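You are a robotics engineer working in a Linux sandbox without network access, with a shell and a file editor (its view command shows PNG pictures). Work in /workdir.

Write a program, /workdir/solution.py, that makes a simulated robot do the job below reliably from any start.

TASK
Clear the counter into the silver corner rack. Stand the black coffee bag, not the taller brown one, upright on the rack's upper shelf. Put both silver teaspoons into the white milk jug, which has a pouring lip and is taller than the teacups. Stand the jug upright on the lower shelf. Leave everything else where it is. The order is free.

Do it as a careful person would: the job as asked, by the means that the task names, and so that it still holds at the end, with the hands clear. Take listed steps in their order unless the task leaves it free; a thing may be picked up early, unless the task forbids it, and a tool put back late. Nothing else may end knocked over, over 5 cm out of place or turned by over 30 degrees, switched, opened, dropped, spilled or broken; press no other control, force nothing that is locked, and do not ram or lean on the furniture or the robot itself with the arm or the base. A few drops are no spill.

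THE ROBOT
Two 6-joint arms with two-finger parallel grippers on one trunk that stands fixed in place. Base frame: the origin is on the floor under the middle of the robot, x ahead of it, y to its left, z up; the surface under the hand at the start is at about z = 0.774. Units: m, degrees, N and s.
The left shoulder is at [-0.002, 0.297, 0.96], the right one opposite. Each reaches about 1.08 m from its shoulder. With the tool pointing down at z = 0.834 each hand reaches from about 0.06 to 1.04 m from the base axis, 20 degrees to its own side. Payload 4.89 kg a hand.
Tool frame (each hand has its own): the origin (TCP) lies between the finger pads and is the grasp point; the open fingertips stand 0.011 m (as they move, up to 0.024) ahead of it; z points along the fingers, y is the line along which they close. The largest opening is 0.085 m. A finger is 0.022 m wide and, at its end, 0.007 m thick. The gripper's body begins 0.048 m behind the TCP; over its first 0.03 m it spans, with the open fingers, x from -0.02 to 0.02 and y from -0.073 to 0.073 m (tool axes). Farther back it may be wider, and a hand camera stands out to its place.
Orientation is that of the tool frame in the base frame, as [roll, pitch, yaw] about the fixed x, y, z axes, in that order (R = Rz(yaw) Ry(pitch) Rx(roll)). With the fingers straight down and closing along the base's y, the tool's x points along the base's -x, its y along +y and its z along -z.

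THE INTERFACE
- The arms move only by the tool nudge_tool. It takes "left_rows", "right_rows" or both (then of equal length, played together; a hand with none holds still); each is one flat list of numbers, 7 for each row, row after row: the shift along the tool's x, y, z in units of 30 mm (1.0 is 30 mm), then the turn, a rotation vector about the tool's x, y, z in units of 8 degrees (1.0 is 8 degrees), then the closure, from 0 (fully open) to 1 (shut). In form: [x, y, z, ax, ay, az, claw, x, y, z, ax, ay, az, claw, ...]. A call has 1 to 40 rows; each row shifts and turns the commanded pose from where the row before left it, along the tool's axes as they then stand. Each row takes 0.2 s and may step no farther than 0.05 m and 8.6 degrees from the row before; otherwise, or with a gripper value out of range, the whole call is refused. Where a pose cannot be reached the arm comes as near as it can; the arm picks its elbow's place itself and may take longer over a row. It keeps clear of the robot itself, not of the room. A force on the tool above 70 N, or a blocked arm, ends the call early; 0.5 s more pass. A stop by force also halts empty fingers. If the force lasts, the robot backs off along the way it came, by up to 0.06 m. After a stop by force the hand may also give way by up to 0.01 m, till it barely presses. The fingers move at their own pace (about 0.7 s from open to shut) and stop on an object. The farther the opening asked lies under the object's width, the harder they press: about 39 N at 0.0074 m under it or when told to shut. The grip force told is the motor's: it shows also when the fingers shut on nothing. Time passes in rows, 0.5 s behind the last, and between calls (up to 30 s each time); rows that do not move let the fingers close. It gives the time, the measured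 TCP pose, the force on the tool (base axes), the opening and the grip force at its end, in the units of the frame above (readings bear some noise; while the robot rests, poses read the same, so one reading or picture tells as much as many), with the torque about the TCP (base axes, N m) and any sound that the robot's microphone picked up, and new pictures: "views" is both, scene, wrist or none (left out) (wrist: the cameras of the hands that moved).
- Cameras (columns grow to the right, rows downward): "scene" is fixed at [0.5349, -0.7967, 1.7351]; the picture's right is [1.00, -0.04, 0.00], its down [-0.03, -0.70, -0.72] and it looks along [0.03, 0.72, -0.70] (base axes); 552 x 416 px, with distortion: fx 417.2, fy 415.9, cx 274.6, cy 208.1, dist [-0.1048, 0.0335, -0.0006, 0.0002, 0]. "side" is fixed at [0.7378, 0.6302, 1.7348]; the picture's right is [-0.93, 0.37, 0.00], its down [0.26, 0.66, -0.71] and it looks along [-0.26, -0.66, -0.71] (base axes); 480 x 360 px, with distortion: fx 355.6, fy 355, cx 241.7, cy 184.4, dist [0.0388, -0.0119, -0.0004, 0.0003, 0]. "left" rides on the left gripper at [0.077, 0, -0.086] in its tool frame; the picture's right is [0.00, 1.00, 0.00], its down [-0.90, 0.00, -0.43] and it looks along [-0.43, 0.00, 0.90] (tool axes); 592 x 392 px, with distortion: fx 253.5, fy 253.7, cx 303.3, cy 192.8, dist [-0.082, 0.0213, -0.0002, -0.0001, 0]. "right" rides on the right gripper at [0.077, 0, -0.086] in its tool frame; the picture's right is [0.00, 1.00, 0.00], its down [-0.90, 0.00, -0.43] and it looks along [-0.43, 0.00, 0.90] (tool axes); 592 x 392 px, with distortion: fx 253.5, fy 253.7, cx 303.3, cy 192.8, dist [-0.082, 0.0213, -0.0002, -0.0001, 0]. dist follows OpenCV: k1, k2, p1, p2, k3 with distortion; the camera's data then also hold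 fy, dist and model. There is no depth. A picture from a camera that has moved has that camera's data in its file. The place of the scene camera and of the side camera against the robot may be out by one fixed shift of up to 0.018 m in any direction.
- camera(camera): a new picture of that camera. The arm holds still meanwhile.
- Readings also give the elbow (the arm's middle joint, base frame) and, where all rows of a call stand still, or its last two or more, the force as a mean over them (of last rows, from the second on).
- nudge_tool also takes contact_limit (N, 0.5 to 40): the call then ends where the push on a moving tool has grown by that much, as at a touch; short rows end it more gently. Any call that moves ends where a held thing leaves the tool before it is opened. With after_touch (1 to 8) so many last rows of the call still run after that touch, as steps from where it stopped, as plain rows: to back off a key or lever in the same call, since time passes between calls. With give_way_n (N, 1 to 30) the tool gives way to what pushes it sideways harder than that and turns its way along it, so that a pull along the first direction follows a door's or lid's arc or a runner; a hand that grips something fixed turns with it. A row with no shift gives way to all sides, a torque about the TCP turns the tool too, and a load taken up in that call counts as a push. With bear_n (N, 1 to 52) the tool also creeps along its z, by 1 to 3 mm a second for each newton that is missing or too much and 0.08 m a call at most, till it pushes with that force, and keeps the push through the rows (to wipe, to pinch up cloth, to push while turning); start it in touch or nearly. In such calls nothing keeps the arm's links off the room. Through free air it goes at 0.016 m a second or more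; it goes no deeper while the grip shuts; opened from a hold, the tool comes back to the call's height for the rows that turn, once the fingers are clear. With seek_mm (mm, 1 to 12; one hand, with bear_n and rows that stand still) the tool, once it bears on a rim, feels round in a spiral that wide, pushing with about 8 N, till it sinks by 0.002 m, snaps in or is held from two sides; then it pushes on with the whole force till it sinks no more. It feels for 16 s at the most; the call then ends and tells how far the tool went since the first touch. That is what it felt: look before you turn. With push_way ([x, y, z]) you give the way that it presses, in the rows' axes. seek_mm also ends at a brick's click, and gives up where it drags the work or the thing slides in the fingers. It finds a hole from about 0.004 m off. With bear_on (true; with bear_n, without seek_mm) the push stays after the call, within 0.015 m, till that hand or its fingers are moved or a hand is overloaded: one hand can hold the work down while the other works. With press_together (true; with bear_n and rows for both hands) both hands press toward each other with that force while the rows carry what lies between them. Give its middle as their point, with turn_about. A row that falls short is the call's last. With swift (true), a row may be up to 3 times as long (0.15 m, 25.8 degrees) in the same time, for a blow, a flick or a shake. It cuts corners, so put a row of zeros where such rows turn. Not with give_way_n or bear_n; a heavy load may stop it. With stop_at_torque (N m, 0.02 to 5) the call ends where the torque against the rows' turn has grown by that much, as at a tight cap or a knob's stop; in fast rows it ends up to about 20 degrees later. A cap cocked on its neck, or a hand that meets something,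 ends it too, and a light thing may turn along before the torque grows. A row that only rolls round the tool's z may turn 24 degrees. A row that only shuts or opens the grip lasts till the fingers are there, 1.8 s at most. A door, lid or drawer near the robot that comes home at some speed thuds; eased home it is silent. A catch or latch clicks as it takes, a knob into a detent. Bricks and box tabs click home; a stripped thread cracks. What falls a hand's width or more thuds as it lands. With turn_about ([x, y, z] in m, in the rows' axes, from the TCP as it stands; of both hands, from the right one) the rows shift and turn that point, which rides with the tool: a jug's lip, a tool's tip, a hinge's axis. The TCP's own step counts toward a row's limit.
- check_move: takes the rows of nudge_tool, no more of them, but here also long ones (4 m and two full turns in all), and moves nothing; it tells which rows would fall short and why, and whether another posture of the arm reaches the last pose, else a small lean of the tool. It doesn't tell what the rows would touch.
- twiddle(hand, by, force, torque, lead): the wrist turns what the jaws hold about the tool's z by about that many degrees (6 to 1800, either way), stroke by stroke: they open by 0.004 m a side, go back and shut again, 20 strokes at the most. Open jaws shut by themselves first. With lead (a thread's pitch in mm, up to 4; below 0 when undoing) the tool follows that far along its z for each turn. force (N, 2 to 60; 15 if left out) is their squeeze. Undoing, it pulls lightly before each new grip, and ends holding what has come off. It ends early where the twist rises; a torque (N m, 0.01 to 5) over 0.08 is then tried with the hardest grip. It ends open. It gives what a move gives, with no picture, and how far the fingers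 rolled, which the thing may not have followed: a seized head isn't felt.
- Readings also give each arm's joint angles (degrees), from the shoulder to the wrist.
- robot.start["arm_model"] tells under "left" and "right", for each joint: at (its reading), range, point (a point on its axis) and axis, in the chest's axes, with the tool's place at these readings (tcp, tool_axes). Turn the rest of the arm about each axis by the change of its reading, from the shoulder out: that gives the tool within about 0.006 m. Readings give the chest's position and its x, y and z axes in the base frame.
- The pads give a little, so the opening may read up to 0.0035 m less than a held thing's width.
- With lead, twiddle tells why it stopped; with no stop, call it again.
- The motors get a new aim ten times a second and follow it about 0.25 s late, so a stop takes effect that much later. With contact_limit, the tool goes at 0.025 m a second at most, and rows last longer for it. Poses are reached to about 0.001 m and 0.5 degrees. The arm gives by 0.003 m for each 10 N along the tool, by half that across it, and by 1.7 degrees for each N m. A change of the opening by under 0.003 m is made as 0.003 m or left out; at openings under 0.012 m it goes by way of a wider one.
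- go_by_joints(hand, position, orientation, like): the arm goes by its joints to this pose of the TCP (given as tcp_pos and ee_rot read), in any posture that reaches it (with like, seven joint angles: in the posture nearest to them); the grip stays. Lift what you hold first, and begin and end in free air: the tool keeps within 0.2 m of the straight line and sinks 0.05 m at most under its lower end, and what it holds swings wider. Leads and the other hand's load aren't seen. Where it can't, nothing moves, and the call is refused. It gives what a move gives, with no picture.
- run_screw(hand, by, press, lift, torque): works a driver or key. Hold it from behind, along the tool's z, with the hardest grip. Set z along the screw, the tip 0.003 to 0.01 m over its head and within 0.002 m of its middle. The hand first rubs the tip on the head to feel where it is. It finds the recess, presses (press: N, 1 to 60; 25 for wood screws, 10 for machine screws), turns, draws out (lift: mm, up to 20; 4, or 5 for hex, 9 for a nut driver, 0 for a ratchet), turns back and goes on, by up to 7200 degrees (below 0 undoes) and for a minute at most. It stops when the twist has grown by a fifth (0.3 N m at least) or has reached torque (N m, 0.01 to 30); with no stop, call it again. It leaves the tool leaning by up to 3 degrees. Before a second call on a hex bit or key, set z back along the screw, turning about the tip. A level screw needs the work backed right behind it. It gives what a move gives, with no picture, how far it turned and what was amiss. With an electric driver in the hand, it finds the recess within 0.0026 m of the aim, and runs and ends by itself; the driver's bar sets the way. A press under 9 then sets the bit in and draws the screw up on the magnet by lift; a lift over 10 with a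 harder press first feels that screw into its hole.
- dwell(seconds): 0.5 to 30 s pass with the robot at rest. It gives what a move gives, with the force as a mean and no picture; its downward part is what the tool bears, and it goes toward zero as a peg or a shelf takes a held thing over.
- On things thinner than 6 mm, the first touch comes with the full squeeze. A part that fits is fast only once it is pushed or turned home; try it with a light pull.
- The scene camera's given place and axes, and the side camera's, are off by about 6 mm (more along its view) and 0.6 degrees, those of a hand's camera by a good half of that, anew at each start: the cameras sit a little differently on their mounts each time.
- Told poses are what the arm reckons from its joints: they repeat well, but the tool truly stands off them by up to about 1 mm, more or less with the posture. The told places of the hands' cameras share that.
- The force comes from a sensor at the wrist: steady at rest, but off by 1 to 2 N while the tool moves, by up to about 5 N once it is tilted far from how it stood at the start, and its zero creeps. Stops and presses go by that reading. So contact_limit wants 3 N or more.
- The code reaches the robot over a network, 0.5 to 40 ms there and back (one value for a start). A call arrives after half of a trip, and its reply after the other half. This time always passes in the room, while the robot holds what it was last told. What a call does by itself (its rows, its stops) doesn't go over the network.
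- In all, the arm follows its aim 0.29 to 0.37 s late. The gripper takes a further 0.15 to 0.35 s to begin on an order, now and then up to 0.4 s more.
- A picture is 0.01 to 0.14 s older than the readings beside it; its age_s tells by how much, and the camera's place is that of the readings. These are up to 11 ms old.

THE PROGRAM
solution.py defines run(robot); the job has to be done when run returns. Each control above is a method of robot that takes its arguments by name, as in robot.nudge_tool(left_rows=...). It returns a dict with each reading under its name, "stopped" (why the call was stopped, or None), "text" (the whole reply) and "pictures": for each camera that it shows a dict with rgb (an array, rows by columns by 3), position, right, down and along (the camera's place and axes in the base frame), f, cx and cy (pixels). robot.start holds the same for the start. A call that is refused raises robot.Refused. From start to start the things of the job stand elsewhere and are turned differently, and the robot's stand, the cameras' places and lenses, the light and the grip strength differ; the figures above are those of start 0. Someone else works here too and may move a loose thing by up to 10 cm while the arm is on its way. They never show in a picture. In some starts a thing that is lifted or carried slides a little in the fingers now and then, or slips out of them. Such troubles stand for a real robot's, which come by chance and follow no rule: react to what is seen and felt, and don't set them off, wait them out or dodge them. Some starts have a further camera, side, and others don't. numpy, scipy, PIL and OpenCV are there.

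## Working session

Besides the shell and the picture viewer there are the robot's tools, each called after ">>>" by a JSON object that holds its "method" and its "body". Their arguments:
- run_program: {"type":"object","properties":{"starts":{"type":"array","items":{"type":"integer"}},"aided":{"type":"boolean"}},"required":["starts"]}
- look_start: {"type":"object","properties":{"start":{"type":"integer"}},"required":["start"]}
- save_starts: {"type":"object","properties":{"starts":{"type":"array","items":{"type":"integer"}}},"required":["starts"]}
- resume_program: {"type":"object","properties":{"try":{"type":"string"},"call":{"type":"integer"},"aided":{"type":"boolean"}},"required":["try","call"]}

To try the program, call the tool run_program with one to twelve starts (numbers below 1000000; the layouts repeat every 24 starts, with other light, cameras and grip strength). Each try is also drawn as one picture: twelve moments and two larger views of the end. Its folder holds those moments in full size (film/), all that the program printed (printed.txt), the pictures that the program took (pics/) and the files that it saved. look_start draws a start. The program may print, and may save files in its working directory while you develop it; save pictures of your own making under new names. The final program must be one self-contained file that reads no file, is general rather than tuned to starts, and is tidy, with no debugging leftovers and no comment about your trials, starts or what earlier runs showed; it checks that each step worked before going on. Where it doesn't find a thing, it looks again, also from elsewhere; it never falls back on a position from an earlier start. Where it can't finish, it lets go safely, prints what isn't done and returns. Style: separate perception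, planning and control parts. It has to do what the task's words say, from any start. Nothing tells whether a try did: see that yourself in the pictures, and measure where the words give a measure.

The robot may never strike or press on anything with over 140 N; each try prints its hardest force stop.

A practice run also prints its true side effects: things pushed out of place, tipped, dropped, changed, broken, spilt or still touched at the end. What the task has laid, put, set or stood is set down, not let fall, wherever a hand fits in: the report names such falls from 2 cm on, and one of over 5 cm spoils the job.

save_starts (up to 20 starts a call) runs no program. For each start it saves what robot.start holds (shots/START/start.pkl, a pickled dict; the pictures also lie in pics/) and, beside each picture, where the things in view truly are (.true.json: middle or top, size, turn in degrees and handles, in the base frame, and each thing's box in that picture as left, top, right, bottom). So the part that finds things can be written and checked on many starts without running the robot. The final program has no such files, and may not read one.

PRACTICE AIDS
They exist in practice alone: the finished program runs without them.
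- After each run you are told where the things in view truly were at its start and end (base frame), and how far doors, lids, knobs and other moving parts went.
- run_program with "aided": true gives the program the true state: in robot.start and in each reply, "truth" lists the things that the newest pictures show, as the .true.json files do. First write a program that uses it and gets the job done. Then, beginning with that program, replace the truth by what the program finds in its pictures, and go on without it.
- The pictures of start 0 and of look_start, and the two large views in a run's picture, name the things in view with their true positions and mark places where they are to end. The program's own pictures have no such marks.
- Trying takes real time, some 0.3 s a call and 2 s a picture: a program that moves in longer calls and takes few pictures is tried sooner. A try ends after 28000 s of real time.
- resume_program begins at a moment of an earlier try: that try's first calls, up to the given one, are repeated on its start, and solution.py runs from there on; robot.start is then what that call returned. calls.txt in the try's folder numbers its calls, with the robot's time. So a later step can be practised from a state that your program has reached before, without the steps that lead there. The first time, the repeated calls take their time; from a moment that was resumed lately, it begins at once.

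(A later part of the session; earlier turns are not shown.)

```bash
cd /workdir/dev/parts; cat 30_pictures.py 32_cameras.py
```

```text
# =============================================================================
# Perception: pictures and outlines
# =============================================================================

def blur(image, sigma):
    return cv2.GaussianBlur(image, (0, 0), sigma)


def bell(x):
    return np.exp(-x * x)


def disc(radius):
    return cv2.getStructuringElement(cv2.MORPH_ELLIPSE, (2 * radius + 1, 2 * radius + 1))


def sample(image, pixels, outside=0.0):
    """The image's interpolated values at an array of (column, row) places."""
    places = np.asarray(pixels, np.float32).reshape(-1, 2)
    rows = np.resize(places, (len(places) // 1024 + 1, 1024, 2))
    values = cv2.remap(image, rows, None, cv2.INTER_LINEAR, borderValue=(outside,) * 4)
    return values.reshape((-1,) + image.shape[2:])[:len(places)].reshape(np.shape(pixels)[:-1] + image.shape[2:])


def gradient(grey, sigma):
    """The brightness gradient per pixel, relative to the brightness there."""
    level = np.log(blur(grey, sigma) + 0.5) * 1.5
    return np.dstack([cv2.Sobel(level, -1, 1, 0, scale=0.125), cv2.Sobel(level, -1, 0, 1, scale=0.125)])


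def large_patches(mask, size):
    """The mask without its connected patches under that size."""
    labels, _ = ndimage.label(mask, np.ones((3,) * mask.ndim))
    return mask * (np.bincount(labels[labels > 0], minlength=1) >= size)[labels]


def doubled(vectors):
    x, y = vectors[..., 0], vectors[..., 1]
    return np.stack([x * x - y * y, 2 * x * y], axis=-1)


@dataclass
class Lens:
    focal: np.ndarray
    centre: np.ndarray
    distortion: np.ndarray

    @classmethod
    def of(cls, picture):
        return cls(np.array([picture["f"], picture.get("fy", picture["f"])]), np.array([picture["cx"], picture["cy"]]) - 0.5,
                   np.asarray(picture.get("dist", np.zeros(5)), float))

    def project(self, points):
        """Pixels of points in the camera's frame; those beside or behind it land far outside."""
        depth = np.maximum(points[..., 2], 1e-3)
        x, y = points[..., 0] / depth, points[..., 1] / depth
        k1, k2, p1, p2, k3 = self.distortion
        r2 = np.minimum(x * x + y * y, 3.0)
        gain = 1 + r2 * (k1 + r2 * (k2 + r2 * k3)) + 2 * np.clip(p1 * y + p2 * x, -0.1, 0.1)
        return np.stack([x * gain + p2 * r2, y * gain + p1 * r2], -1).clip(-20, 20) * self.focal + self.centre


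class View:
    """A picture with its camera's pose, and these maps of it:

    clear: 1 where nothing known hides what is looked for;
    grey: the brightness relative to the counter and the walls, whose colour is white;
    slope: the brightness gradient;
    edges: its direction as a doubled angle, of length 0 where it is smooth and 1 on a clear edge;
    texture: how much lighter it is than its surroundings (-1 to 1), and how busy (0 to 1);
    plain: 1 on wide, smooth and light surfaces.
    """

    def __init__(self, rgb, lens, pose):
        self.rgb, self.lens, self.pose = np.asarray(rgb), lens, pose
        rgb = np.float32(rgb)
        self.clear = np.ones(rgb.shape[:2], np.float32)
        grey = rgb.mean(2)
        low, high = np.percentile(grey[::4, ::4], (50, 85))
        self.white = np.maximum(rgb[(grey >= low) & (grey <= high)].mean(0), 1e-3)
        self.grey = (rgb / self.white).mean(2)
        self.slope = gradient(self.grey, 0.8)
        steepness = norm(self.slope, axis=2, keepdims=True)
        grain = np.median(steepness[self.grey > 0.7])
        self.edges = blur(doubled(self.slope) / (steepness ** 2 + (0.01 + 2 * grain) ** 2), 0.8)
        around = cv2.medianBlur(np.clip(self.grey * 150, 1, 255).astype(np.uint8), 61).astype(np.float32) / 150
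        self.texture = np.dstack([np.tanh((blur(self.grey, 0.6) - around) / (0.1 + 0.1 * around)), np.minimum(steepness / 0.1, 1)])
        smooth = (norm(gradient(self.grey, 1.3), axis=2) < 0.006 + 1.2 * grain) & (blur(self.grey, 1.5) > 0.55)
        self.plain = cv2.dilate(large_patches(cv2.morphologyEx(np.float32(smooth), cv2.MORPH_OPEN, disc(3)), 1200), disc(3))

    @property
    def eye(self):
        return self.pose[:3, 3]

    def project(self, points):
        return self.lens.project((points - self.eye) @ self.pose[:3, :3])

    def sees(self, points):
        return sample(self.clear, self.project(points)) > 0.99

    def cover(self, parts):
        """The mask of what convex parts, given in the base frame, cover."""
        mask = np.zeros(self.grey.shape, np.uint8)
        for part in parts:
            ahead = part[(part - self.eye) @ self.pose[:3, 2] > 0.01]
            if len(ahead) > 2:
                hull = cv2.convexHull(np.round(self.project(ahead) * 16).astype(np.int32))
                cv2.fillConvexPoly(mask, hull, 1, shift=4)
        return mask

    def behind(self, parts, margin=3):
        """This view without what the convex parts hide."""
        view = copy.copy(self)
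        view.clear = self.clear * (cv2.dilate(self.cover(parts), disc(margin)) == 0)
        return view

    def no_finer_than(self, size, target):
        """This view, shrunk until a pixel covers at least that size at the target."""
        if norm(target - self.eye) / self.lens.focal[0] >= size or len(self.grey) < 150:
            return self
        lens = replace(self.lens, focal=self.lens.focal / 2, centre=self.lens.centre / 2)
        view = View(cv2.pyrDown(np.float32(self.rgb)), lens, self.pose)
        view.clear = cv2.erode(self.clear, disc(2))[::2, ::2].copy()
        return view.no_finer_than(size, target)


def unhidden(views, things, target):
    """The views without what the things hide of a target."""
    parts = [part for thing in things for part in thing.parts]
    return [view.behind([part for part in parts if norm(part.mean(0) - view.eye) < norm(target - view.eye)]) for view in views]


@dataclass
class Outline:
    """Places where a thing shows an edge in one view."""
    points: np.ndarray    # in the thing's frame
    normals: np.ndarray   # outward, in the picture

    def __getitem__(self, keep):
        return Outline(self.points[keep], self.normals[keep])


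def trace(view, pose, corners, spacing):
    """Evenly spaced points round a convex part's silhouette, their normals, and its sides as lines."""
    pixels = view.project(apply(pose, corners))
    hull = cv2.convexHull(pixels.astype(np.float32), returnPoints=False)[:, 0]
    hull = np.r_[hull, hull[0]]
    sides = np.diff(pixels[hull], axis=0)
    normals = unit(sides)[:, ::-1] * (1, -1)
    ends = np.r_[0.0, np.cumsum(norm(sides, axis=1) + 1e-9)]
    along = np.arange(spacing / 2, ends[-1], max(spacing, ends[-1] / 400))
    side = np.searchsorted(ends, along) - 1
    share = ((along - ends[side]) / np.diff(ends)[side])[:, None]
    points = corners[hull[side]] * (1 - share) + corners[hull[side + 1]] * share
    return points, normals[side], np.c_[normals, -(normals * pixels[hull[:-1]]).sum(1)]


def outline(view, shape, pose, spacing=2.5):
    """The edges that a shape in this pose would show."""
    traces = [trace(view, pose, part, spacing) for part in shape.parts]
    points, normals = (np.vstack([t[k] for t in traces]) for k in (0, 1))
    beside = view.project(apply(pose, points)) + 0.8 * normals
    keep = np.all([(beside @ lines[:, :2].T + lines[:, 2]).max(1) > 0 for _, _, lines in traces], axis=0)
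    if len(traces) > 1:
        points, normals = points[keep], normals[keep]
    if shape.mouth is not None and unit(view.eye - apply(pose, shape.mouth.mean(0))) @ pose[:3, 2] > 0.25:
        more = trace(view, pose, shape.mouth, spacing)
        points, normals = np.vstack([points, more[0]]), np.vstack([normals, more[1]])
    return Outline(points, normals)


def nearest_edges(view, pixels, normals, polarity, reach):
    """Search along each normal for an edge: its offset in pixels and a weight from 0 to 1.

    Polarity is 1 where it is brighter outside, -1 where it is darker and 0 where either may be.
    """
    offsets = span(reach + 0.5, 0.5)
    places = pixels[:, None] + offsets[:, None] * normals[:, None]
    rise = (sample(view.slope, places) * normals[:, None]).sum(-1)
    polarity = np.reshape(polarity, (-1, 1))
    strength = np.abs(rise) * (1 - np.abs(polarity) * (rise * polarity < 0))
    before, here, after = strength[:, :-2], strength[:, 1:-1], strength[:, 2:]
    peak = (here >= before) & (here > after) & (sample(view.clear, places)[:, 1:-1] > 0.99)
    merit = peak * here ** 2 / (here ** 2 + 0.03 ** 2)
    best = (np.arange(len(pixels)), (merit * here ** 0.3 * bell(offsets[1:-1] / reach)).argmax(1))
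    bend = np.minimum(before[best] - 2 * here[best] + after[best], -1e-6)
    return offsets[best[1] + 1] + np.clip(0.25 * (before[best] - after[best]) / bend, -0.25, 0.25), merit[best]


def edge_equations(view, pose_of, values, edges, polarity, reach):
    """Normal equations that draw an outline, placed by pose_of(values), onto the picture's edges."""
    pixels = view.project(apply(pose_of(values), edges.points))
    miss, weight = nearest_edges(view, pixels, edges.normals, polarity, reach)
    moved = view.project(apply(np.array([pose_of(values + step) for step in 0.01 * np.eye(len(values))]), edges.points))
    jacobian = ((moved - pixels) * edges.normals).sum(-1) / 0.01
    weight = weight / (1 + (miss / (0.3 * reach)) ** 2)
    return (jacobian * weight) @ jacobian.T, (jacobian * weight) @ miss


# =============================================================================
# Perception: the hand cameras' mounts and the rack
# =============================================================================

# Straight stretches of the open gripper's outline as its own camera sees it (one half, tool frame).
GRIPPER_EDGES = np.array([
    [(11.0, -46.38, 7.61), (11.0, -41.57, 7.36)], [(5.12, -42.5, 10.6), (-8.8, -42.5, 10.07)],
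    [(-10.08, -42.5, 8.07), (-10.3, -42.5, -23.07)], [(7.66, -55.61, -21.69), (7.56, -55.59, -2.05)],
    [(17.34, -28.03, -50.81), (17.47, -19.82, -60.4)], [(10.83, -13.39, -48.7), (10.62, -6.92, -48.67)],
    [(10.76, -5.45, -49.33), (10.78, -0.21, -50.7)], [(8.46, -18.95, -51.24), (8.72, -15.9, -50.11)],
    [(8.33, -22.72, -54.19), (8.53, -20.58, -52.32)], [(7.72, -64.61, -33.02), (8.13, -59.6, -31.52)],
    [(12.68, -71.34, -57.12), (12.74, -72.92, -44.03)], [(12.56, -68.83, -34.79), (13.22, -62.28, -35.79)],
    [(12.79, -55.67, -33.6), (12.59, -53.91, -29.71)]]) / 1000
MOUNT_SPREAD = np.array([0.003, 0.003, 0.003, 0.25, 0.25, 0.25])
ROUGH_COUNTER_HEIGHT = 0.774
FLOWER_RADIUS = 0.0145


def find_mount(pictures):
    """A hand camera's true pose in the tool frame, from pictures of its open gripper."""
    view = View(np.mean([picture["rgb"] for picture in pictures], axis=0), Lens.of(pictures[0]), HAND_CAMERA)
    stretches = np.vstack([GRIPPER_EDGES, GRIPPER_EDGES[:, ::-1] * (1, -1, 1)])
    points = np.linspace(stretches[:, 0], stretches[:, 1], 8, axis=1)
    normals = unit(np.gradient(view.project(points), axis=1))[..., ::-1] * (1, -1)
    edges = Outline(points.reshape(-1, 3), normals.reshape(-1, 2))

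    def seeming(values):
        return twist(values * MOUNT_SPREAD)

    offsets, few, slope = lattice(*[span(0.012, 0.0012)] * 3).reshape(-1, 1, 3), edges[::3], blur(view.slope, 1.5)
    rise = np.vstack([(sample(slope, view.project(few.points + some)) * few.normals).sum(-1) for some in np.array_split(offsets, 10)])
    values = np.r_[offsets[np.clip(rise, 0, 0.1).sum(1).argmax(), 0], 0, 0, 0] / MOUNT_SPREAD
    for reach in (5, 4, 3, 2, 2, 2):
        matrix, pull = edge_equations(view, seeming, values, edges, 1, reach)
        values = values + np.linalg.solve(matrix + 0.5 * np.eye(6), pull - 0.5 * values)
    return inv(seeming(values)) @ HAND_CAMERA


def flower_match(patch, step):
    """How much each place of a straightened patch looks like one of the rack's dark flowers."""
    radius = norm(lattice(*[span(0.023, step)] * 2), axis=-1)
    flower = blur(((radius > 0.003) & (radius < FLOWER_RADIUS)).astype(np.float32), 0.0025 / step)
    flower = (flower.mean() - flower) / flower.std() / flower.size
    patch = blur(np.log(patch + 0.2), 0.002 / step)
    variance = cv2.blur(patch ** 2, flower.shape) - cv2.blur(patch, flower.shape) ** 2
    return cv2.filter2D(patch, -1, flower) / np.sqrt(np.maximum(variance, 0) + 0.02 ** 2)


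def spot_rack(view):
    """The rack's most likely pose by the pattern of flowers in one view."""
    step = 0.004
    places = lattice(np.arange(0.2, 1.4, step), span(1.0, step), [ROUGH_COUNTER_HEIGHT + SHELF_HEIGHTS["lower"]])[:, :, 0]
    match = flower_match(sample(view.grey, view.project(places), 1.0), step) * view.sees(places)
    match = cv2.dilate(np.clip(match - 0.4, 0, 1), disc(1))
    border = 40
    padded, (rows, columns) = np.pad(match, border), match.shape
    best_score, best_pose = -1.0, None
    for yaw in range(0, 360, 3):
        cells = np.round(FLOWERS @ turn("z", yaw)[:2, :2].T / step).astype(int) + border
        votes = sum(padded[i:i + rows, j:j + columns] for i, j in cells)
        if votes.max() > best_score:
            x, y, _ = places.reshape(-1, 3)[votes.argmax()]
            best_score, best_pose = votes.max(), shift(x, y, ROUGH_COUNTER_HEIGHT) @ turn("z", yaw)
    return best_pose


def sight_flowers(view, rack, reach):
    """The lower shelf's flowers that show near where this rack pose puts them, and their pixels."""
    step, points, pixels = 0.001, [], []
    around = lattice(*[span(reach + 0.023, step)] * 2, [0.0])[:, :, 0]
    near = norm(around, axis=-1) <= reach
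    for flower in np.c_[FLOWERS, np.full(len(FLOWERS), SHELF_HEIGHTS["lower"])]:
        places = view.project(apply(rack, flower + around))
        match = flower_match(sample(view.grey, places, 1.0), step) * near
        if match.max() > 0.72 and sample(view.clear, places).min() > 0.99:
            points.append(flower)
            pixels.append(np.average(places.reshape(-1, 2), 0, np.clip(match - match.max() + 0.05, 0, 1).ravel()))
    return np.reshape(points, (-1, 3)), np.reshape(pixels, (-1, 2))


def fit_rack(views, rack, height_spread):
    """Refine the rack's pose; also gives how many flower sightings agree with it."""
    start, agreeing = rack, 0
    for reach in (0.02, 0.008):
        sightings = [(view, *sight_flowers(view, rack, reach)) for view in views]

        def moved(values):
            return start @ shift(*values[:3] / 1000) @ turn("z", values[3])

        def misses(values):
            pixels = [view.project(apply(moved(values), points)) - seen for view, points, seen in sightings]
            return np.r_[np.vstack(pixels).ravel(), values[2] / 1000 / height_spread]

        fit = least_squares(misses, np.zeros(4), loss="soft_l1", f_scale=0.5)
        rack, agreeing = moved(fit.x), int((norm(fit.fun[:-1].reshape(-1, 2), axis=1) < 1.5).sum())
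    return rack, agreeing


def find_rack(views):
    """The rack's pose, which also gives the counter's height, or None."""
    guesses = []
    for guess in map(spot_rack, views):
        if all(gap(guess, other)[0] > 0.015 for other in guesses):
            guesses.append(guess)
    rack, agreeing = max((fit_rack(views, guess, 0.02) for guess in guesses), key=lambda fit: fit[1])
    return rack if agreeing >= 10 else None
```

```bash
cd /workdir/dev/parts; cat 34_things.py 36_room.py
```

```text
# =============================================================================
# Perception: the things of the job
# =============================================================================

NO_OFFSET = np.zeros((1, 3))


@dataclass
class Fit:
    pose: np.ndarray
    match: float    # how well the outline lies on edges, up to 1
    seen: float     # how many whole outlines the views show together


def edge_match(views, shape, pose, offsets=NO_OFFSET):
    """The match and the seen amount of a shape's outline, for each of some small offsets from a pose."""
    match, seen = np.zeros((2, len(offsets)))
    for view in views:
        if view.sees(apply(pose, shape.skin[::3])).any():
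            edges = outline(view, shape, pose)
            edges = edges[::len(edges.points) // 100 + 1]
            pixels = view.project(apply(pose, edges.points) + offsets[:, None])
            clear = sample(view.clear, pixels) > 0.99
            match += (clear * (sample(view.edges, pixels) * doubled(edges.normals)).sum(-1)).mean(1)
            seen += clear.mean(1)
    return match / (seen + 0.1), seen


def best_match(views, shape, poses, offsets=NO_OFFSET):
    """The best of some poses, each moved by each of the offsets."""
    matches = np.array([edge_match(views, shape, pose, offsets)[0] for pose in poses])
    i, j = np.unravel_index(matches.argmax(), matches.shape)
    return shift(*offsets[j]) @ poses[i]


def fit_edges(views, shape, pose_of, freedoms, reaches=(4, 3, 2, 2), polarity=0):
    """Draw an outline onto the pictures' edges; pose_of takes as many values, each of a likely size of 1."""
    values = np.zeros(freedoms)
    views = [view for view in views if view.sees(apply(pose_of(values), shape.skin[::3])).any()]
    for reach in reaches:
        matrix, pull = np.eye(freedoms), -values
        for view in views:
            more = edge_equations(view, pose_of, values, outline(view, shape, pose_of(values)), polarity, reach)
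            matrix, pull = matrix + 0.2 * more[0], pull + 0.2 * more[1]
        values = values + np.linalg.solve(matrix, pull)
    match, seen = edge_match(views, shape, pose_of(values))
    return Fit(pose_of(values), match[0], seen[0])


def fit_standing(views, shape, pose, **options):
    def moved(values):
        return shift(*values[:3] * (0.01, 0.01, 0.0005)) @ pose @ turn("z", 10 * values[3])

    return fit_edges(views, shape, moved, 4, **options)


def fit_held(views, shape, tool, hold, play):
    """The fit of a thing that may have sunk in the fingers and turned between them; play tells by about how much."""
    views = [view.no_finer_than(0.0005 + 0.006 * shape.middle[2], tool[:3, 3]) for view in views]
    turned = tool @ turn("y", span(3 * play[4], play[4] / 3)) @ inv(hold)
    start = inv(tool) @ best_match(views, shape, turned, np.outer(np.linspace(-4, 1, 21) * play[0], UP))
    return fit_edges(views, shape, lambda values: tool @ twist(values * play) @ start, 6)


def level_offsets(reach, step):
    return lattice(span(reach, step), span(reach, step), [0.0]).reshape(-1, 3)


def average(views, images, points):
    """The mean of the views' images at points, which tends to 0 where few views see them."""
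    total = count = 0
    batches = np.array_split(points, points.size // 100000 + 1)
    for view, image in zip(views, images):
        pixels = np.concatenate([np.float32(view.project(batch)) for batch in batches])
        clear = sample(view.clear, pixels).reshape(points.shape[:-1] + (1,) * (image.ndim - 2))
        total, count = total + clear * sample(image, pixels), count + clear
    return total / (count + 0.2)


def peaks(scores, places, count, apart):
    """The indices of the highest scores whose places are some way apart."""
    scores, places = scores.ravel().copy(), places.reshape(-1, 3)
    for _ in range(count):
        if scores.max(initial=0) <= 0:
            return
        index = scores.argmax()
        yield index
        scores[norm(places - places[index], axis=1) < apart] = 0


def overlap(shape, pose, other):
    """Whether two poses of a shape cannot be those of two things."""
    return (shape.distance(apply(inv(pose) @ other, shape.skin)) < 0.005).mean() > 0.3


def distinct(fits, shape):
    """The fits, best first, without those that lie on a better one."""
    kept = []
    for fit in sorted(fits, key=lambda fit: -fit.match):
        if not any(overlap(shape, other.pose, fit.pose) for other in kept):
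            kept.append(fit)
    return kept


SEARCH_STEP = 0.003
TEXTURE_NOISE = 0.07


def search_area(middle, reach):
    """A grid of places at the middle's height."""
    return middle + lattice(span(reach[0], SEARCH_STEP), span(reach[1], SEARCH_STEP), [0.0])[:, :, 0]


def spoon_look(points):
    """How a lying spoon shows in a view's texture at points of its frame, and which of them are near it.

    The stem is light, a soft shadow runs round stem and bowl, and all of it is busy.
    """
    x, y = points[..., 0], points[..., 1]
    stem = np.hypot(x - np.clip(x, -0.066, 0.022), y)
    bowl = np.hypot((x - 0.048) / 0.0255, y / 0.018)
    shadow = np.interp(x, (-0.07, -0.03), (0.3, 0.7)) * bell(stem / 0.012) + 0.5 * bell((bowl - 0.96) / 0.4)
    busy = np.maximum(bell(stem / 0.009), bell((bowl / 1.24) ** 2))
    return np.stack([bell(stem / 0.0036) - shadow, busy], axis=-1), (stem < 0.022) | (bowl < 1.8)


def spoon_match(views, poses):
    """The correlation of the views with a lying spoon's look, for an array of poses."""
    points = lattice(span(0.096, 0.003), span(0.034, 0.002), [0.0]).reshape(-1, 3)
    points[:, 2] = np.interp(points[:, 0], (-0.07, 0.005, 0.02, 0.035), (0.002, 0.012, 0.013, 0.007))
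    look, near = spoon_look(points)
    look, points = look[near], apply(poses, points[near])
    weights = np.any([view.sees(points) for view in views], axis=0)[..., None] / len(look)

    def centred(values):
        return values - (weights * values).sum(1, keepdims=True) / (weights.sum(1, keepdims=True) + 1e-9)

    look, seen = centred(look), centred(average(views, [view.texture for view in views], points))
    spreads = (weights * look ** 2).sum(1) * ((weights * seen ** 2).sum(1) + TEXTURE_NOISE ** 2)
    return ((weights * look * seen).sum(1) / np.sqrt(spreads + 1e-9)).mean(1) * weights.sum((1, 2)) ** 0.25


def fit_spoon(views, pose):
    views = [view for view in views if view.sees(apply(pose, SPOON.skin)).any()] or views[:1]
    for step in (0.002, 0.001, 0.0004):
        moves = lattice(span(4 * step, 2 * step), span(step, step), span(1200 * step, 1200 * step)).reshape(-1, 3)
        poses = np.array([pose @ shift(x, y) @ turn("z", yaw) for x, y, yaw in moves])
        matches = spoon_match(views, poses)
        pose = poses[matches.argmax()]
    return Fit(pose, matches.max(), sum(view.sees(apply(pose, SPOON.skin)).mean() for view in views))


def track_spoon(views, pose):
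    fit = fit_spoon(views, pose)
    return replace(fit, pose=fit_standing(views, SPOON, fit.pose).pose)


def find_spoons(views, area):
    """Fits of a spoon wherever the counter looks most like one, best first."""
    seen = average(views, [view.texture for view in views], area + SPOON.middle)
    yaws = np.arange(0, 360, 8)
    looks, nears = spoon_look(apply(turn("z", -yaws)[:, None], search_area(np.zeros(3), (0.096, 0.096))))
    scores = np.zeros((len(yaws), area.size // 3), np.float32)
    for i, channel in itertools.product(range(len(yaws)), range(2)):
        image, look, near = seen[..., channel], looks[i, ..., channel], nears[i]
        mean = near / near.sum()
        variance = cv2.filter2D(image ** 2, -1, mean) - cv2.filter2D(image, -1, mean) ** 2
        product = cv2.filter2D(image, -1, (look - look[near].mean()) / look[near].std() * mean)
        scores[i] += (product / np.sqrt(variance + TEXTURE_NOISE ** 2)).ravel() / 2
    guesses = [shift(*area.reshape(-1, 3)[index]) @ turn("z", yaws[scores[:, index].argmax()])
               for index in peaks(scores.max(0) - 0.25, area, 6, 0.05)]
    return distinct([fit for fit in (fit_spoon(views, guess) for guess in guesses) if fit.match > 0.53], SPOON)


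def find_handle(views, jug):
    """The fit of a spoon that leans in the jug, by its handle over the rim."""
    options = lattice(np.arange(0.0, 360.0, 4.0), (0.019, 0.023, 0.027, 0.031), (8, 13, 18, 23, 28), span(12, 6)).reshape(-1, 4)
    azimuth, radius, lean, skew = options.T
    at_rim = np.tile(shift(z=JUG.mouth[0, 2]), (len(options), 1, 1))
    at_rim[:, 0, 3] = radius
    poses = jug @ turn("z", azimuth) @ at_rim @ turn("x", skew) @ turn("y", 90 + lean) @ shift(0.028, 0.0, -0.007)
    points = apply(poses, lattice(np.linspace(-0.066, -0.022, 12), (-0.003, 0.003), [0.007]).reshape(-1, 3))
    match, seen = np.zeros((2, len(poses)))
    for view in views:
        pixels = view.project(points)
        clear = sample(view.clear, pixels)
        match -= (clear * (sample(view.edges, pixels) * doubled(unit(pixels[:, -2] - pixels[:, 0]))[:, None]).sum(-1)).mean(1)
        seen += clear.mean(1)
    best = np.argmax(match / (seen + 0.3))
    return Fit(poses[best], match[best] / (seen[best] + 0.1), seen[best])


def track_jug(views, pose):
    views = [view.no_finer_than(0.0009, pose[:3, 3]) for view in views]
    return fit_standing(views, JUG, best_match(views, JUG, [pose], level_offsets(0.006, 0.002)))


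def find_jugs(views, area):
    """Fits of the jug wherever something of its height and shape stands, best first."""
    column = area[:, :, None] + np.outer((0.02, 0.05, 0.09), UP)
    spots = area[average(views, (1 - view.plain for view in views), column).mean(-1) > 0.5]
    tiles = np.unique(np.floor(spots / 0.1), axis=0, return_inverse=True)[1].ravel()
    scores, fits = np.zeros(len(spots)), []
    for tile in np.unique(tiles):
        here = spots[tiles == tile]
        scores[tiles == tile] = edge_match(views, JUG_BODY, shift(*here.mean(0)), here - here.mean(0))[0]
    for index in peaks(scores, spots, 4, 0.03):
        body = fit_standing(views, JUG_BODY, shift(*spots[index])).pose
        fits.append(fit_standing(views, JUG, best_match(views, JUG, body @ turn("z", np.arange(0, 360, 7.5)))))
    return distinct([fit for fit in fits if fit.match > 0.36 and fit.seen > 1.2], JUG)


def redness(views, pose):
    """How much the red outweighs the green on a bag's body."""
    body = apply(pose, box(span(0.02, 0.01), span(0.01, 0.01), np.arange(0.03, 0.14, 0.02)))
    red, green, blue = np.median(average(views, (view.rgb / view.white for view in views), body), axis=0)
    return 3 * (red - green) / (red + green + blue + 1e-3)


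def track_bag(views, pose):
    """The black bag's fit. It may have slumped a little; the pose is the one that puts its belly right."""
    views = [view.no_finer_than(0.0013, pose[:3, 3]) for view in views]
    start = best_match(views, BAG, pose @ turn("z", span(5, 5)), level_offsets(0.012, 0.003))

    def slumped(values):
        shear = np.eye(4)
        shear[:3, 2] += values[3:] * (0.01, 0.03, 0.01)
        return start @ shift(*values[:2] * 0.01) @ turn("z", 8 * values[2]) @ shear

    fit = fit_edges(views, BAG, slumped, 6, (5, 4, 3, 2), polarity=1)
    upright = shift(z=pose[2, 3]) @ turn("z", bearing(fit.pose[:3, 0]))
    x, y, _ = apply(fit.pose, BAG_BELLY) - apply(upright, BAG_BELLY)
    return replace(fit, pose=shift(x, y) @ upright)


def find_bags(views, area, shape=BAG):
    """Fits of the black or of the brown bag wherever something dark and tall stands, best first."""
    area = area[::2, ::2]
    column = area[:, :, None] + np.outer((0.03, 0.07, 0.11, 0.15), UP)
    dark = blur(average(views, (np.clip((0.85 - view.grey) / 0.3, 0, 1) for view in views), column).mean(-1), 3.0)
    fits = []
    for index in peaks(dark - 0.3, area, 4, 0.08):
        guesses = shift(*area.reshape(-1, 3)[index]) @ turn("z", np.arange(0, 360, 7.5))
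        fits.append(fit_standing(views, shape, best_match(views, shape, guesses, level_offsets(0.036, 0.004)), polarity=1))
    fits = [fit for fit in fits if fit.match > 0.3 and fit.seen > 0.9]
    return distinct([fit for fit in fits if (redness(views, fit.pose) > 0.11) == (shape is BROWN_BAG)], shape)


# =============================================================================
# Perception: the room
# =============================================================================

@dataclass
class Inventory:
    """The things that have been found."""
    rack: Thing = None
    brown_bag: Thing = None
    bag: Thing = None
    jug: Thing = None
    spoons: list = field(default_factory=list)

    @property
    def things(self):
        return [thing for thing in (self.rack, self.brown_bag, self.bag, self.jug, *self.spoons) if thing]

    @property
    def complete(self):
        return len(self.things) == 6


def whole_counter(height):
    return search_area(np.array([0.7, 0.0, height]), (0.52, 0.85))


def past(views, things, margin=3):
    """The views without all that the things cover."""
    return [view.behind([part for thing in things for part in thing.parts], margin) for view in views]


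def take_inventory(views):
    found = Inventory()
    rack = find_rack(views)
    if rack is None:
        return found
    found.rack, area = Thing(RACK, rack), whole_counter(rack[2, 3])

    def best(shape, fits):
        return Thing(shape, fits[0].pose) if fits else None

    found.bag = best(BAG, find_bags(views, area))
    found.brown_bag = best(BROWN_BAG, find_bags(past(views, found.things), area, BROWN_BAG))
    if found.bag:
        others = [thing for thing in found.things if thing is not found.bag]
        found.bag.pose = track_bag(unhidden(views, others, found.bag.middle), found.bag.pose).pose
    found.jug = best(JUG, find_jugs(past(views, found.things), area))
    found.spoons = [Thing(SPOON, fit.pose) for fit in find_spoons(past(views, found.things), area)[:2]]
    return found


def find_wall(views, rack):
    """The wall behind the rack, by the shadow along its foot: a pose whose x axis points into it."""
    depths = np.arange(RACK_CORNER[0], 0.35, 0.002)
    lines = apply(rack, lattice(depths, span(1.0, 0.01), [0.0])[:, :, 0])
    shade = ndimage.gaussian_filter1d(average(views, [view.texture for view in views], lines)[..., 0].mean(1), 5.0)
    climb = 0.009   # the shadow climbs the wall, which makes it seem farther off
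    return rack @ shift(max(depths[0], depths[shade.argmin()] - climb) if shade.min() < -0.08 else depths[0])


def map_clutter(views, found):
    """The distance field of whatever else stands on the counter, and the spots with bare counter all round.

    A thing's height is where the edges of all views come to lie on one another.
    """
    step = 0.005
    cells, heights = lattice(np.arange(0.2, 1.25, step), span(0.85, step), [found.rack.pose[2, 3]])[:, :, 0], np.arange(0, 0.13, step)
    agreement = np.zeros(cells.shape[:2] + heights.shape, np.float32)
    for level, height in enumerate(heights):
        total = count = 0
        for view in views:
            pixels = view.project(cells + height * UP)
            clear, slope = cv2.erode(sample(view.clear, pixels), disc(1)), gradient(sample(view.grey, pixels), 0.5)
            total, count = total + slope * (clear / np.hypot(norm(slope, axis=2), 0.03))[..., None], count + clear
        agreement[:, :, level] = norm(total, axis=2) / (count + 1.5)
    edges = (agreement > 0.62) & (agreement >= ndimage.maximum_filter(agreement, (1, 1, 11)))
    edges &= agreement > 0.93 * ndimage.maximum_filter(agreement, (5, 5, 21))
    footprint = average(views, (1 - view.plain for view in views), cells + step * UP) > 0.7
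    edges = large_patches(edges, 8) & (footprint & among_things(found, cells, (0.03, 0.5)))[..., None]
    filled = np.logical_or.accumulate(edges[..., ::-1], axis=2)[..., ::-1]
    filled[..., :2] = filled[..., 2:3]
    bare = (ndimage.distance_transform_edt(~footprint) * step > 0.09) & among_things(found, cells, (-0.02, 0.05))
    return DistanceField(filled, cells[0, 0], step), cells[::3, ::3][bare[::3, ::3]]


def among_things(found, points, margins):
    """Which points lie within the stretch of counter that the things stand on, across it and along it."""
    local = inv(found.rack.pose)
    spots = apply(local, [thing.pose[:3, 3] for thing in found.things if thing is not found.brown_bag])[:, :2]
    points = apply(local, points)[..., :2]
    return ((points > spots.min(0) - margins) & (points < spots.max(0) + margins + RACK_CORNER)).all(-1)


BALL = np.vstack([ring(1.08 * math.cos(angle), 1.08 * math.sin(angle), 8) for angle in np.radians([-65, -22, 22, 65])])


@dataclass
class Shot:
    """A hand camera's picture, with the tool's pose and the robot's parts that may show in it."""
    hand: str
    picture: dict
    tool: np.ndarray
    robot_parts: list


class Eyes:
    """The two hand cameras."""

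    def __init__(self, robot, arms):
        self.robot, self.arms = robot, arms
        self.mounts = dict.fromkeys(arms, HAND_CAMERA)

    def shoot(self, arm):
        parts = [apply(arm.pose, part) for part in hand_parts(arm.opening)]
        for other in self.arms.values():
            centres, radii = other.balls
            shown = LINKS if other is arm else slice(None)
            parts += [centre + radius * BALL for centre, radius in zip(centres[shown], radii[shown])]
        return Shot(arm.hand, self.robot.camera(camera=arm.hand)["pictures"][arm.hand], arm.pose, parts)

    def calibrate(self, shots):
        """Find how the cameras sit, from shots with the grippers open."""
        for hand in {shot.hand for shot in shots}:
            self.mounts[hand] = find_mount([shot.picture for shot in shots if shot.hand == hand])

    def view(self, shot):
        return View(shot.picture["rgb"], Lens.of(shot.picture), shot.tool @ self.mounts[shot.hand]).behind(shot.robot_parts, 4)

    def look(self, arm):
        return self.view(self.shoot(arm))
```

```bash
cd /workdir/dev/parts; cat 50_space.py 55_transfers.py
```

```text
# =============================================================================
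# Planning: free space, paths and viewpoints
# =============================================================================

WANTED_ROOM = 0.035


@dataclass
class Scene:
    """What is known of the room."""
    counter: float = ROUGH_COUNTER_HEIGHT
    wall: np.ndarray = None          # a pose on the wall whose x axis points into it
    things: list = field(default_factory=list)
    clutter: DistanceField = None    # to whatever else stands on the counter
    spots: np.ndarray = None         # places with bare counter all round

    def without(self, *things):
        return replace(self, things=[thing for thing in self.things if thing not in things])

    def distance(self, points):
        """The distance to the nearest obstacle other than the counter's top."""
        x, y, z = np.moveaxis(points, -1, 0)
        beam = np.maximum(x - 0.17, z - 0.80)
        mast = np.hypot(x + 0.06, y) - 0.07
        result = np.minimum(np.minimum(beam, mast), FAR)
        if self.wall is not None:
            result = np.minimum(result, (self.wall[:3, 3] - points) @ self.wall[:3, 0])
        if self.clutter is not None:
            low = z < self.counter + 0.2
            result[low] = np.minimum(result[low], self.clutter(points[low]))
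        for thing in self.things:
            result = np.minimum(result, thing.distance(points))
        return result


class Sweep:
    """The room that an arm takes up in some postures."""

    def __init__(self, arm, postures):
        postures = np.reshape(postures, (-1, 6))
        centres, radii = arm.balls(postures[~np.isnan(postures).any(1)], MAX_OPENING)
        sizes = np.ceil(radii / 0.02) * 0.02
        self.trees = {size: KDTree(centres[:, sizes == size].reshape(-1, 3)) for size in np.unique(sizes)}

    def distance(self, points):
        return np.min([tree.query(points, distance_upper_bound=0.3)[0] - size for size, tree in self.trees.items()], axis=0)


@dataclass
class Space:
    """The scene as one arm meets it, with the other arm standing still."""
    scene: Scene
    arm: Kinematics
    other: Sweep = None

    def replacing(self, thing, *others):
        return replace(self, scene=replace(self.scene, things=[*self.scene.without(thing).things, *others]))

    def room(self, joints, opening, load=None):
        """The least clearance of the arm, and of a load's points (tool frame), for an array of postures."""
        result = np.full(joints.shape[:-1], -1.0)
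        valid = ~np.isnan(joints).any(-1)
        postures = joints[valid]
        if len(postures):
            batches = np.array_split(postures, len(postures) // 200 + 1)
            result[valid] = np.concatenate([self._room(batch, opening, load) for batch in batches])
        return result

    def _room(self, joints, opening, load):
        centres, radii = self.arm.balls(joints, opening)
        room = self.scene.distance(centres)
        room = np.where(room < FAR, room - radii, FAR)
        above = centres[..., 2] - self.scene.counter - radii
        above[:, PADS] += 0.02

        def some(which):
            return centres[:, which], radii[which]

        room = np.min([np.minimum(room, above).min(1),
                       ball_gap(*some(HAND_BODY), *some(LINKS)),
                       ball_gap(*some(CAMERA), *some(WRIST)),
                       ball_gap(*some(slice(LINKS.start)), self.arm.base[None, :3, 3], np.array([0.195]))], axis=0)
        if self.other is not None:
            room = np.minimum(room, (self.other.distance(centres[:, PADS.stop::2]) - radii[PADS.stop::2]).min(1) - 0.06)
        if load is not None:
            points = apply(self.arm.forward(joints), load)
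            room = np.minimum(room, np.minimum(self.scene.distance(points), points[..., 2] - self.scene.counter + 0.01).min(1))
        return room


def ball_gap(centres, radii, other_centres, other_radii):
    """The least gap between two sets of balls, for an array of such sets."""
    between = centres[..., :, None, :] - other_centres[..., None, :, :]
    return (np.sqrt(np.einsum("...i,...i", between, between)) - radii[:, None] - other_radii).min((-1, -2))


def find_path(start, goal, room, low, high):
    """Waypoints from start to goal that keep clear, or None (two random trees, then shortcuts).

    The coordinates are scaled to act like metres; room(points) gives the clearance at each.
    """
    ends = np.array([start, goal])
    end_room = room(ends)
    rng = np.random.default_rng(0)

    def free(a, b):
        points = np.linspace(a, b, int(norm(b - a) / 0.012) + 2)
        eased = (end_room - 0.004 + 0.12 * norm(points[:, None] - ends, axis=2)).min(1)
        return bool((room(points) >= np.minimum(eased, WANTED_ROOM)).all())

    def grow(tree, target, reach):
        route = min(tree, key=lambda route: norm(route[-1] - target))
        way = target - route[-1]
        point = route[-1] + way * min(1.0, reach / max(norm(way), 1e-9))
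        if not free(route[-1], point):
            return False
        tree.append(route + [point])
        return True

    if end_room.min() <= -1.0:
        return None
    if free(start, goal):
        return [start, goal]
    trees = [[start]], [[goal]]
    for attempt in range(500):
        one, two = trees[attempt % 2], trees[1 - attempt % 2]
        if grow(one, rng.uniform(low, high), rng.choice([0.05, 0.12, 0.25])) and grow(two, one[-1][-1], np.inf):
            break
    else:
        return None
    path = trees[0][-1] + trees[1][-1][-2::-1]
    for _ in range(12):
        for i in range(len(path) - 2, 0, -1):
            if free(path[i - 1], path[i + 1]):
                del path[i]
                continue
            between = path[i - 1] + rng.uniform() * (path[i + 1] - path[i - 1])
            point = path[i] + rng.uniform(0.0, 0.6, len(start)) * (between - path[i])
            if free(path[i - 1], point) and free(point, path[i + 1]):
                path[i] = point
    return path


JOINT_LEVERS = np.radians([0.7, 0.7, 0.5, 0.3, 0.3, 0.12])


def plan_travel(space, start, goal, opening, load=None):
    """Legs of tool poses that take the arm from one posture to another, or None."""
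    if np.isnan([start, goal]).any():
        return None
    low = np.maximum(np.minimum(start, goal) - 35, space.arm.limits[:, 0])
    high = np.minimum(np.maximum(start, goal) + 35, space.arm.limits[:, 1])
    path = find_path(start * JOINT_LEVERS, goal * JOINT_LEVERS, lambda points: space.room(points / JOINT_LEVERS, opening, load),
                     low * JOINT_LEVERS, high * JOINT_LEVERS)
    return path and [space.arm.forward(np.linspace(a, b, int(norm(b - a) / 0.01) + 2) / JOINT_LEVERS)
                     for a, b in zip(path, path[1:])]


def plan_level_carry(space, start, goal, opening, load):
    """Legs of tool poses from start to goal that turn a load about the vertical alone, or None."""
    lever = math.radians(0.2)
    joints = space.arm.inverse(np.array([start, goal]))
    if np.isnan(joints).any():
        return None
    change = goal[:3, :3] @ start[:3, :3].T
    swing = (joints[1] - joints[0]) @ (1, 0, 0, 0, 0, -1) * space.arm.mirror[1, 1]
    yaw = swing + wrap(bearing((change[0, 0] + change[1, 1], change[1, 0] - change[0, 1])) - swing)

    def poses(points):
        result = turn("z", points[:, 3] / lever) @ start
        result[:, :3, 3] = points[:, :3]
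        return result

    ends = np.array([np.r_[start[:3, 3], 0.0], np.r_[goal[:3, 3], yaw * lever]])
    path = find_path(*ends, lambda points: space.room(space.arm.inverse(poses(points)), opening, load),
                     ends.min(0) - (0.2, 0.2, 0.0, 0.1), ends.max(0) + (0.2, 0.2, 0.15, 0.1))
    if path is None:
        return None
    legs = [poses(np.linspace(a, b, int(norm(b - a) / 0.01) + 2)) for a, b in zip(path, path[1:])]
    return legs + [glide(legs[-1][-1], goal)]


def aim_camera(target, azimuth, slant, distance, roll):
    """Tool poses that show the target in the part of the picture that the fingers leave free."""
    back = np.zeros(np.shape(distance) + (4, 4)) + np.eye(4)
    back[..., 2, 3] = -distance
    towards = shift(*target) @ turn("z", azimuth) @ turn("y", 180.0 + slant)
    return towards @ back @ turn("z", roll) @ turn("x", -13.0) @ inv(HAND_CAMERA)


@dataclass
class Sight:
    """What a camera is to see, and from where at best."""
    marks: np.ndarray
    distance: float
    slant: float              # from the vertical
    subjects: tuple = ()      # the things that the marks lie in
    shunned: tuple = ()       # points from whose direction not to look
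    screen: Sweep = None      # what will come to stand in the way


def plan_viewpoints(space, joints, opening, sight):
    """(cost, posture) for the best few looks."""
    target = sight.marks.mean(0)
    options = lattice(np.arange(0.0, 360.0, 15.0), np.arange(5.0, 80.0, 12.0), sight.distance * np.array([1.0, 1.25, 1.6]),
                      np.arange(0.0, 360.0, 90.0)).reshape(-1, 4)
    tools = aim_camera(target, *options.T)
    postures = space.arm.inverse(tools)
    keep = space.room(postures, opening) > 0.03
    options, postures, eyes = options[keep], postures[keep], (tools[keep] @ HAND_CAMERA)[:, :3, 3]
    rays = sight.marks[:, None] + np.linspace(0.05, 0.95, 60)[:, None] * (eyes[:, None, None] - sight.marks[:, None])
    hidden = replace(space.scene.without(*sight.subjects), clutter=None).distance(rays).min(-1) < 0.004
    if sight.screen is not None:
        hidden |= sight.screen.distance(rays[:, :, ::4]).min(-1) < 0.0
    cost = (5 * hidden.mean(-1) + np.abs(options[:, 1] - sight.slant) / 25 + 2 * (options[:, 2] / sight.distance - 1)
            + norm((postures - joints) * JOINT_LEVERS, axis=1) + 0.5 * space.arm.strain(postures))
    for point in sight.shunned:
        apart = np.degrees(np.arccos(np.clip(unit(eyes - target) @ unit(point - target), -1, 1)))
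        cost += 3 * np.clip(1 - apart / 55, 0, 1)
    return [(cost[i], postures[i]) for i in np.argsort(cost)[:3]]



# =============================================================================
# Planning: grips, places and transfers
# =============================================================================

LEAST_ROOM = 0.004
BACK_OFF = 0.09     # how far behind a grip the hand stops to look
LIFT = 0.07


@dataclass
class Grips:
    """Ways to hold a thing, as tool poses in its frame."""
    poses: np.ndarray     # while it is carried
    entries: np.ndarray   # the way in, up to where the fingers shut
    exits: np.ndarray     # the way out, from where they open
    costs: np.ndarray
    width: float          # the opening once the fingers have shut
    opening: float        # the opening on the way in and out

    def __getitem__(self, keep):
        return Grips(self.poses[keep], self.entries[keep], self.exits[keep], self.costs[keep], self.width, self.opening)


@dataclass
class Places:
    """Poses in which a thing is taken or left, each with the shifts by which it is carried clear."""
    poses: np.ndarray
    costs: np.ndarray
    ways: np.ndarray

    def __getitem__(self, keep):
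        return Places(self.poses[keep], self.costs[keep], self.ways[keep])


def columns(rows):
    return [np.array(column) for column in zip(*rows)]


def straight_in(pose):
    return [pose @ shift(z=-back) for back in np.linspace(BACK_OFF, 0.0, 4)]


def plain_grip(pose, cost):
    return pose, straight_in(pose), straight_in(pose)[::-1], cost


def hand_room(shape, pose, opening):
    """The clearance between a shape and the hand behind its pads."""
    balls = hand_balls(opening)[PADS.stop:]
    return (shape.distance(apply(pose, balls[:, :3])) - balls[:, 3]).min()


def bag_grips():
    """Grips from either side, deep on the filled belly. The empty top gives way to the hand, but cannot be held."""
    rows = []
    for side, slant, yaw, roll in itertools.product((1, -1), (42, 47, 52, 58, 65, 72), (-8, 0, 8), (0, 180)):
        depth = np.interp(slant, (42, 72), (0.028, 0.038))
        pose = shift(side * (BAG_HALF_WIDTH - depth), 0.004, 0.1) @ turn("z", yaw) @ turn("x", -3) @ turn("y", side * slant)
        pose = pose @ TOOL_DOWN @ turn("z", roll)
        way = [shift(z=up) @ pose @ shift(z=-back) for back, up in ((BACK_OFF, 0.02), (0.055, 0.02), (0.02, 0.018), (0.0, 0.0))]
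        if hand_room(BAG, pose, MAX_OPENING) > -0.014:
            rows.append((pose, way, way[::-1], ((72 - slant) / 20) ** 2 + abs(yaw) / 8))
    return Grips(*columns(rows), width=0.028, opening=MAX_OPENING)


def jug_grips():
    """Grips on the body from the side, with the handle pointing away from the hand."""
    rows = []
    for yaw, pitch, roll, height in itertools.product(range(-45, 46, 15), (22, 30, 38, 50, 62), (0, 180), (0.05, 0.064, 0.078)):
        pose = shift(z=height) @ turn("z", yaw) @ turn("y", 90 + pitch) @ turn("z", roll)
        if hand_room(FULL_JUG, pose, MAX_OPENING) > 0.002:
            rows.append(plain_grip(pose, (yaw / 50) ** 2 + 30 * abs(height - 0.064)))
    return Grips(*columns(rows), width=0.07, opening=MAX_OPENING)


def spoon_grips():
    """Pinches on the stem where it arches off the counter. Those nearer its end reach into the jug."""
    near_end = itertools.product([-0.026], (5, 12, 20, 28, 35), [0], [0])
    near_middle = itertools.product([-0.005], (-30, -15, 0, 15, 30), (-14, 0, 14), (0, 180))
    rows = []
    for along, lean, skew, roll in itertools.chain(near_end, near_middle):
        attitude = turn("x", skew) @ turn("y", -lean) @ turn("x", 180.0) @ turn("z", roll)
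        tips = apply(attitude, box((-FINGER_HALF_WIDTH, FINGER_HALF_WIDTH), (-0.016, 0.016), [fingertip(0.008)]))
        lowest = attitude[:3, :3] @ (-FINGER_HALF_WIDTH * np.sign(np.round(attitude[2, 0], 3)), 0.0, fingertip(0.008))
        pose = shift(along - lowest[0], -lowest[1], 0.001 - tips[:, 2].min()) @ attitude
        rows.append(plain_grip(pose, (lean / 40) ** 2 + abs(skew) / 5 + roll / 180))
    return Grips(*columns(rows), width=0.0075, opening=0.018)


def on_counter(poses, costs=0.0):
    poses = np.reshape(poses, (-1, 4, 4))
    return Places(poses, np.zeros(len(poses)) + costs, np.tile([0 * UP, LIFT * UP], (len(poses), 1, 1)))


def on_shelf(rack, level):
    """Upright poses on a shelf; things come down onto the upper one and in over the rim to the lower."""
    over = (RIM_HEIGHT + 0.022) * UP
    outward = [rack[:3, :3] @ turn("z", yaw)[:3, 0] for yaw in (205, 225, 245)]
    ways = [[0 * UP, over + 0.02 * UP]] if level == "upper" else [[0 * UP, over, over + 0.19 * way] for way in outward]
    rows = []
    for x, y, yaw, way in itertools.product((-0.036, -0.018, 0.0), (-0.036, -0.018, 0.0), range(0, 360, 15), ways):
        rows.append((rack @ shift(x, y, SHELF_HEIGHTS[level]) @ turn("z", yaw), 15 * math.hypot(x, y), way))
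    return Places(*columns(rows))


def in_jug(jug, handle=None):
    """Poses of a spoon that stands on its bowl in the jug, leaning away from the hand.

    If another's handle already leans on the rim, the bowl steps away from it once it is through the neck.
    """
    aside = np.zeros(3) if handle is None else 0.011 * unit((jug[:3, 3] - handle) * (1, 1, 0))
    way = [0 * UP, 0.015 * UP, 0.045 * UP - aside, (0.115 if handle is None else 0.15) * UP - aside]
    rows = []
    for yaw, lean in itertools.product(range(0, 360, 10), (4, 10, 16)):
        pose = shift(*aside) @ jug @ shift(z=0.05) @ turn("z", yaw) @ turn("y", 90 - lean) @ shift(-0.026, 0.0, -0.007)
        rows.append((pose, (lean / 12) ** 2, way))
    return Places(*columns(rows))


def stopovers(scene, near):
    """Poses on bare counter, near and far, where a thing can be put down to be gripped anew."""
    spots = scene.spots[scene.distance(scene.spots + 0.02 * UP) >= FAR]
    chosen = []
    for spot in spots[np.argsort(norm(spots - near, axis=1))]:
        if all(norm(spot - other) > 0.09 for other in chosen):
            chosen.append(spot)
    options = list(itertools.product(chosen[:12], range(0, 360, 30)))
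    return on_counter([shift(*spot) @ turn("z", yaw) for spot, yaw in options], [4 * norm(spot - near) for spot, _ in options])


def crowding(room):
    """The cost of a clearance."""
    return np.where(room > LEAST_ROOM, (0.02 / np.maximum(room, LEAST_ROOM)) ** 2, np.inf)


def way_samples(ways):
    """Shifts along each way, sample by sample."""
    legs = zip(np.moveaxis(ways, 1, 0), np.moveaxis(ways, 1, 0)[1:])
    return np.concatenate([np.linspace(a, b, math.ceil(norm(b - a, axis=1).max() / 0.035) + 1)[1:] for a, b in legs])


def fitting_places(scene, shape, places):
    """The places to which the thing itself can be brought, with the cost of how tight that is."""
    points = apply(places.poses, shape.skin)
    room = scene.distance(points[:, shape.skin[:, 2] > 0.03]).min(1)
    for offset in way_samples(places.ways):
        keep = room > LEAST_ROOM
        room[keep] = np.minimum(room[keep], scene.distance(points[keep] + offset[keep, None]).min(1))
    return replace(places, costs=places.costs + crowding(room))[room > LEAST_ROOM]


def access(space, grips, places, paths):
    """For each place and grip, the cost of the open hand's path there and of carrying the thing clear."""
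    room = np.full((len(places.poses), len(grips.poses)), FAR)
    strain = np.zeros_like(room)
    stops = [(tools, 0 * places.ways[:, 0], grips.opening) for tools in np.moveaxis(paths, 1, 0)]
    stops += [(grips.poses, offset, grips.width) for offset in way_samples(places.ways)] if room.size else []
    for tools, offset, opening in stops:
        i, j = np.nonzero(room > LEAST_ROOM)
        poses = places.poses[i] @ tools[j]
        poses[:, :3, 3] += offset[i]
        joints = space.arm.inverse(poses)
        room[i, j] = np.minimum(room[i, j], space.room(joints, opening))
        strain[i, j] = np.fmax(strain[i, j], space.arm.strain(joints))
    return places.costs[:, None] + crowding(room) + 2 * strain


def taking(space, grips, places):
    return access(space, grips, places, grips.entries) + grips.costs


def leaving(space, grips, places):
    return access(space, grips, places, grips.exits)


@dataclass
class Transfer:
    cost: float
    hand: str = None
    grip: Grips = None        # a single one
    stopovers: Places = None  # where the thing goes first, if not straight to its goal


def plan_transfer(spaces, grips, source, goal):
    """The best hand and grip to bring a thing from its source to one of the goal's places."""
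    best = Transfer(np.inf)
    for hand, space in spaces.items():
        costs = taking(space, grips, source)[0]
        order = np.argsort(costs)[:min(80, np.isfinite(costs).sum())]
        costs = costs[order] + leaving(space, grips[order], goal).min(0, initial=np.inf)
        if costs.min(initial=np.inf) < best.cost:
            best = Transfer(costs.min(), hand, grips[order[[costs.argmin()]]])
    return best


def leading_on(spaces, grips, places, goal):
    """The places from which a thing can be brought on to the goal, with the cost of that."""
    costs = np.full(len(places.poses), np.inf)
    for space in spaces.values():
        onward = leaving(space, grips, goal).min(0, initial=np.inf)
        order = np.argsort(onward + grips.costs)[:12]
        costs = np.minimum(costs, (taking(space, grips[order], places) + onward[order]).min(1))
    return replace(places, costs=costs)[np.isfinite(costs)]


def plan_delivery(space, start, grip, places, costs, load, level):
    """The best place to which a load can be carried from the start, and the legs of that carry; else None."""
    costs = costs.copy()
    for _ in range(4):
        if not np.isfinite(costs).any():
            break
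        place = places[[costs.argmin()]]
        end = shift(*place.ways[0, -1]) @ place.poses[0] @ grip.poses[0]
        if level:
            legs = plan_level_carry(space, start, end, grip.width, load)
        else:
            legs = plan_travel(space, *space.arm.inverse(np.array([start, end])), grip.width, load)
        if legs:
            return place, legs
        costs[[gap(pose, place.poses[0])[1] < 40 for pose in places.poses]] = np.inf
    return None
```

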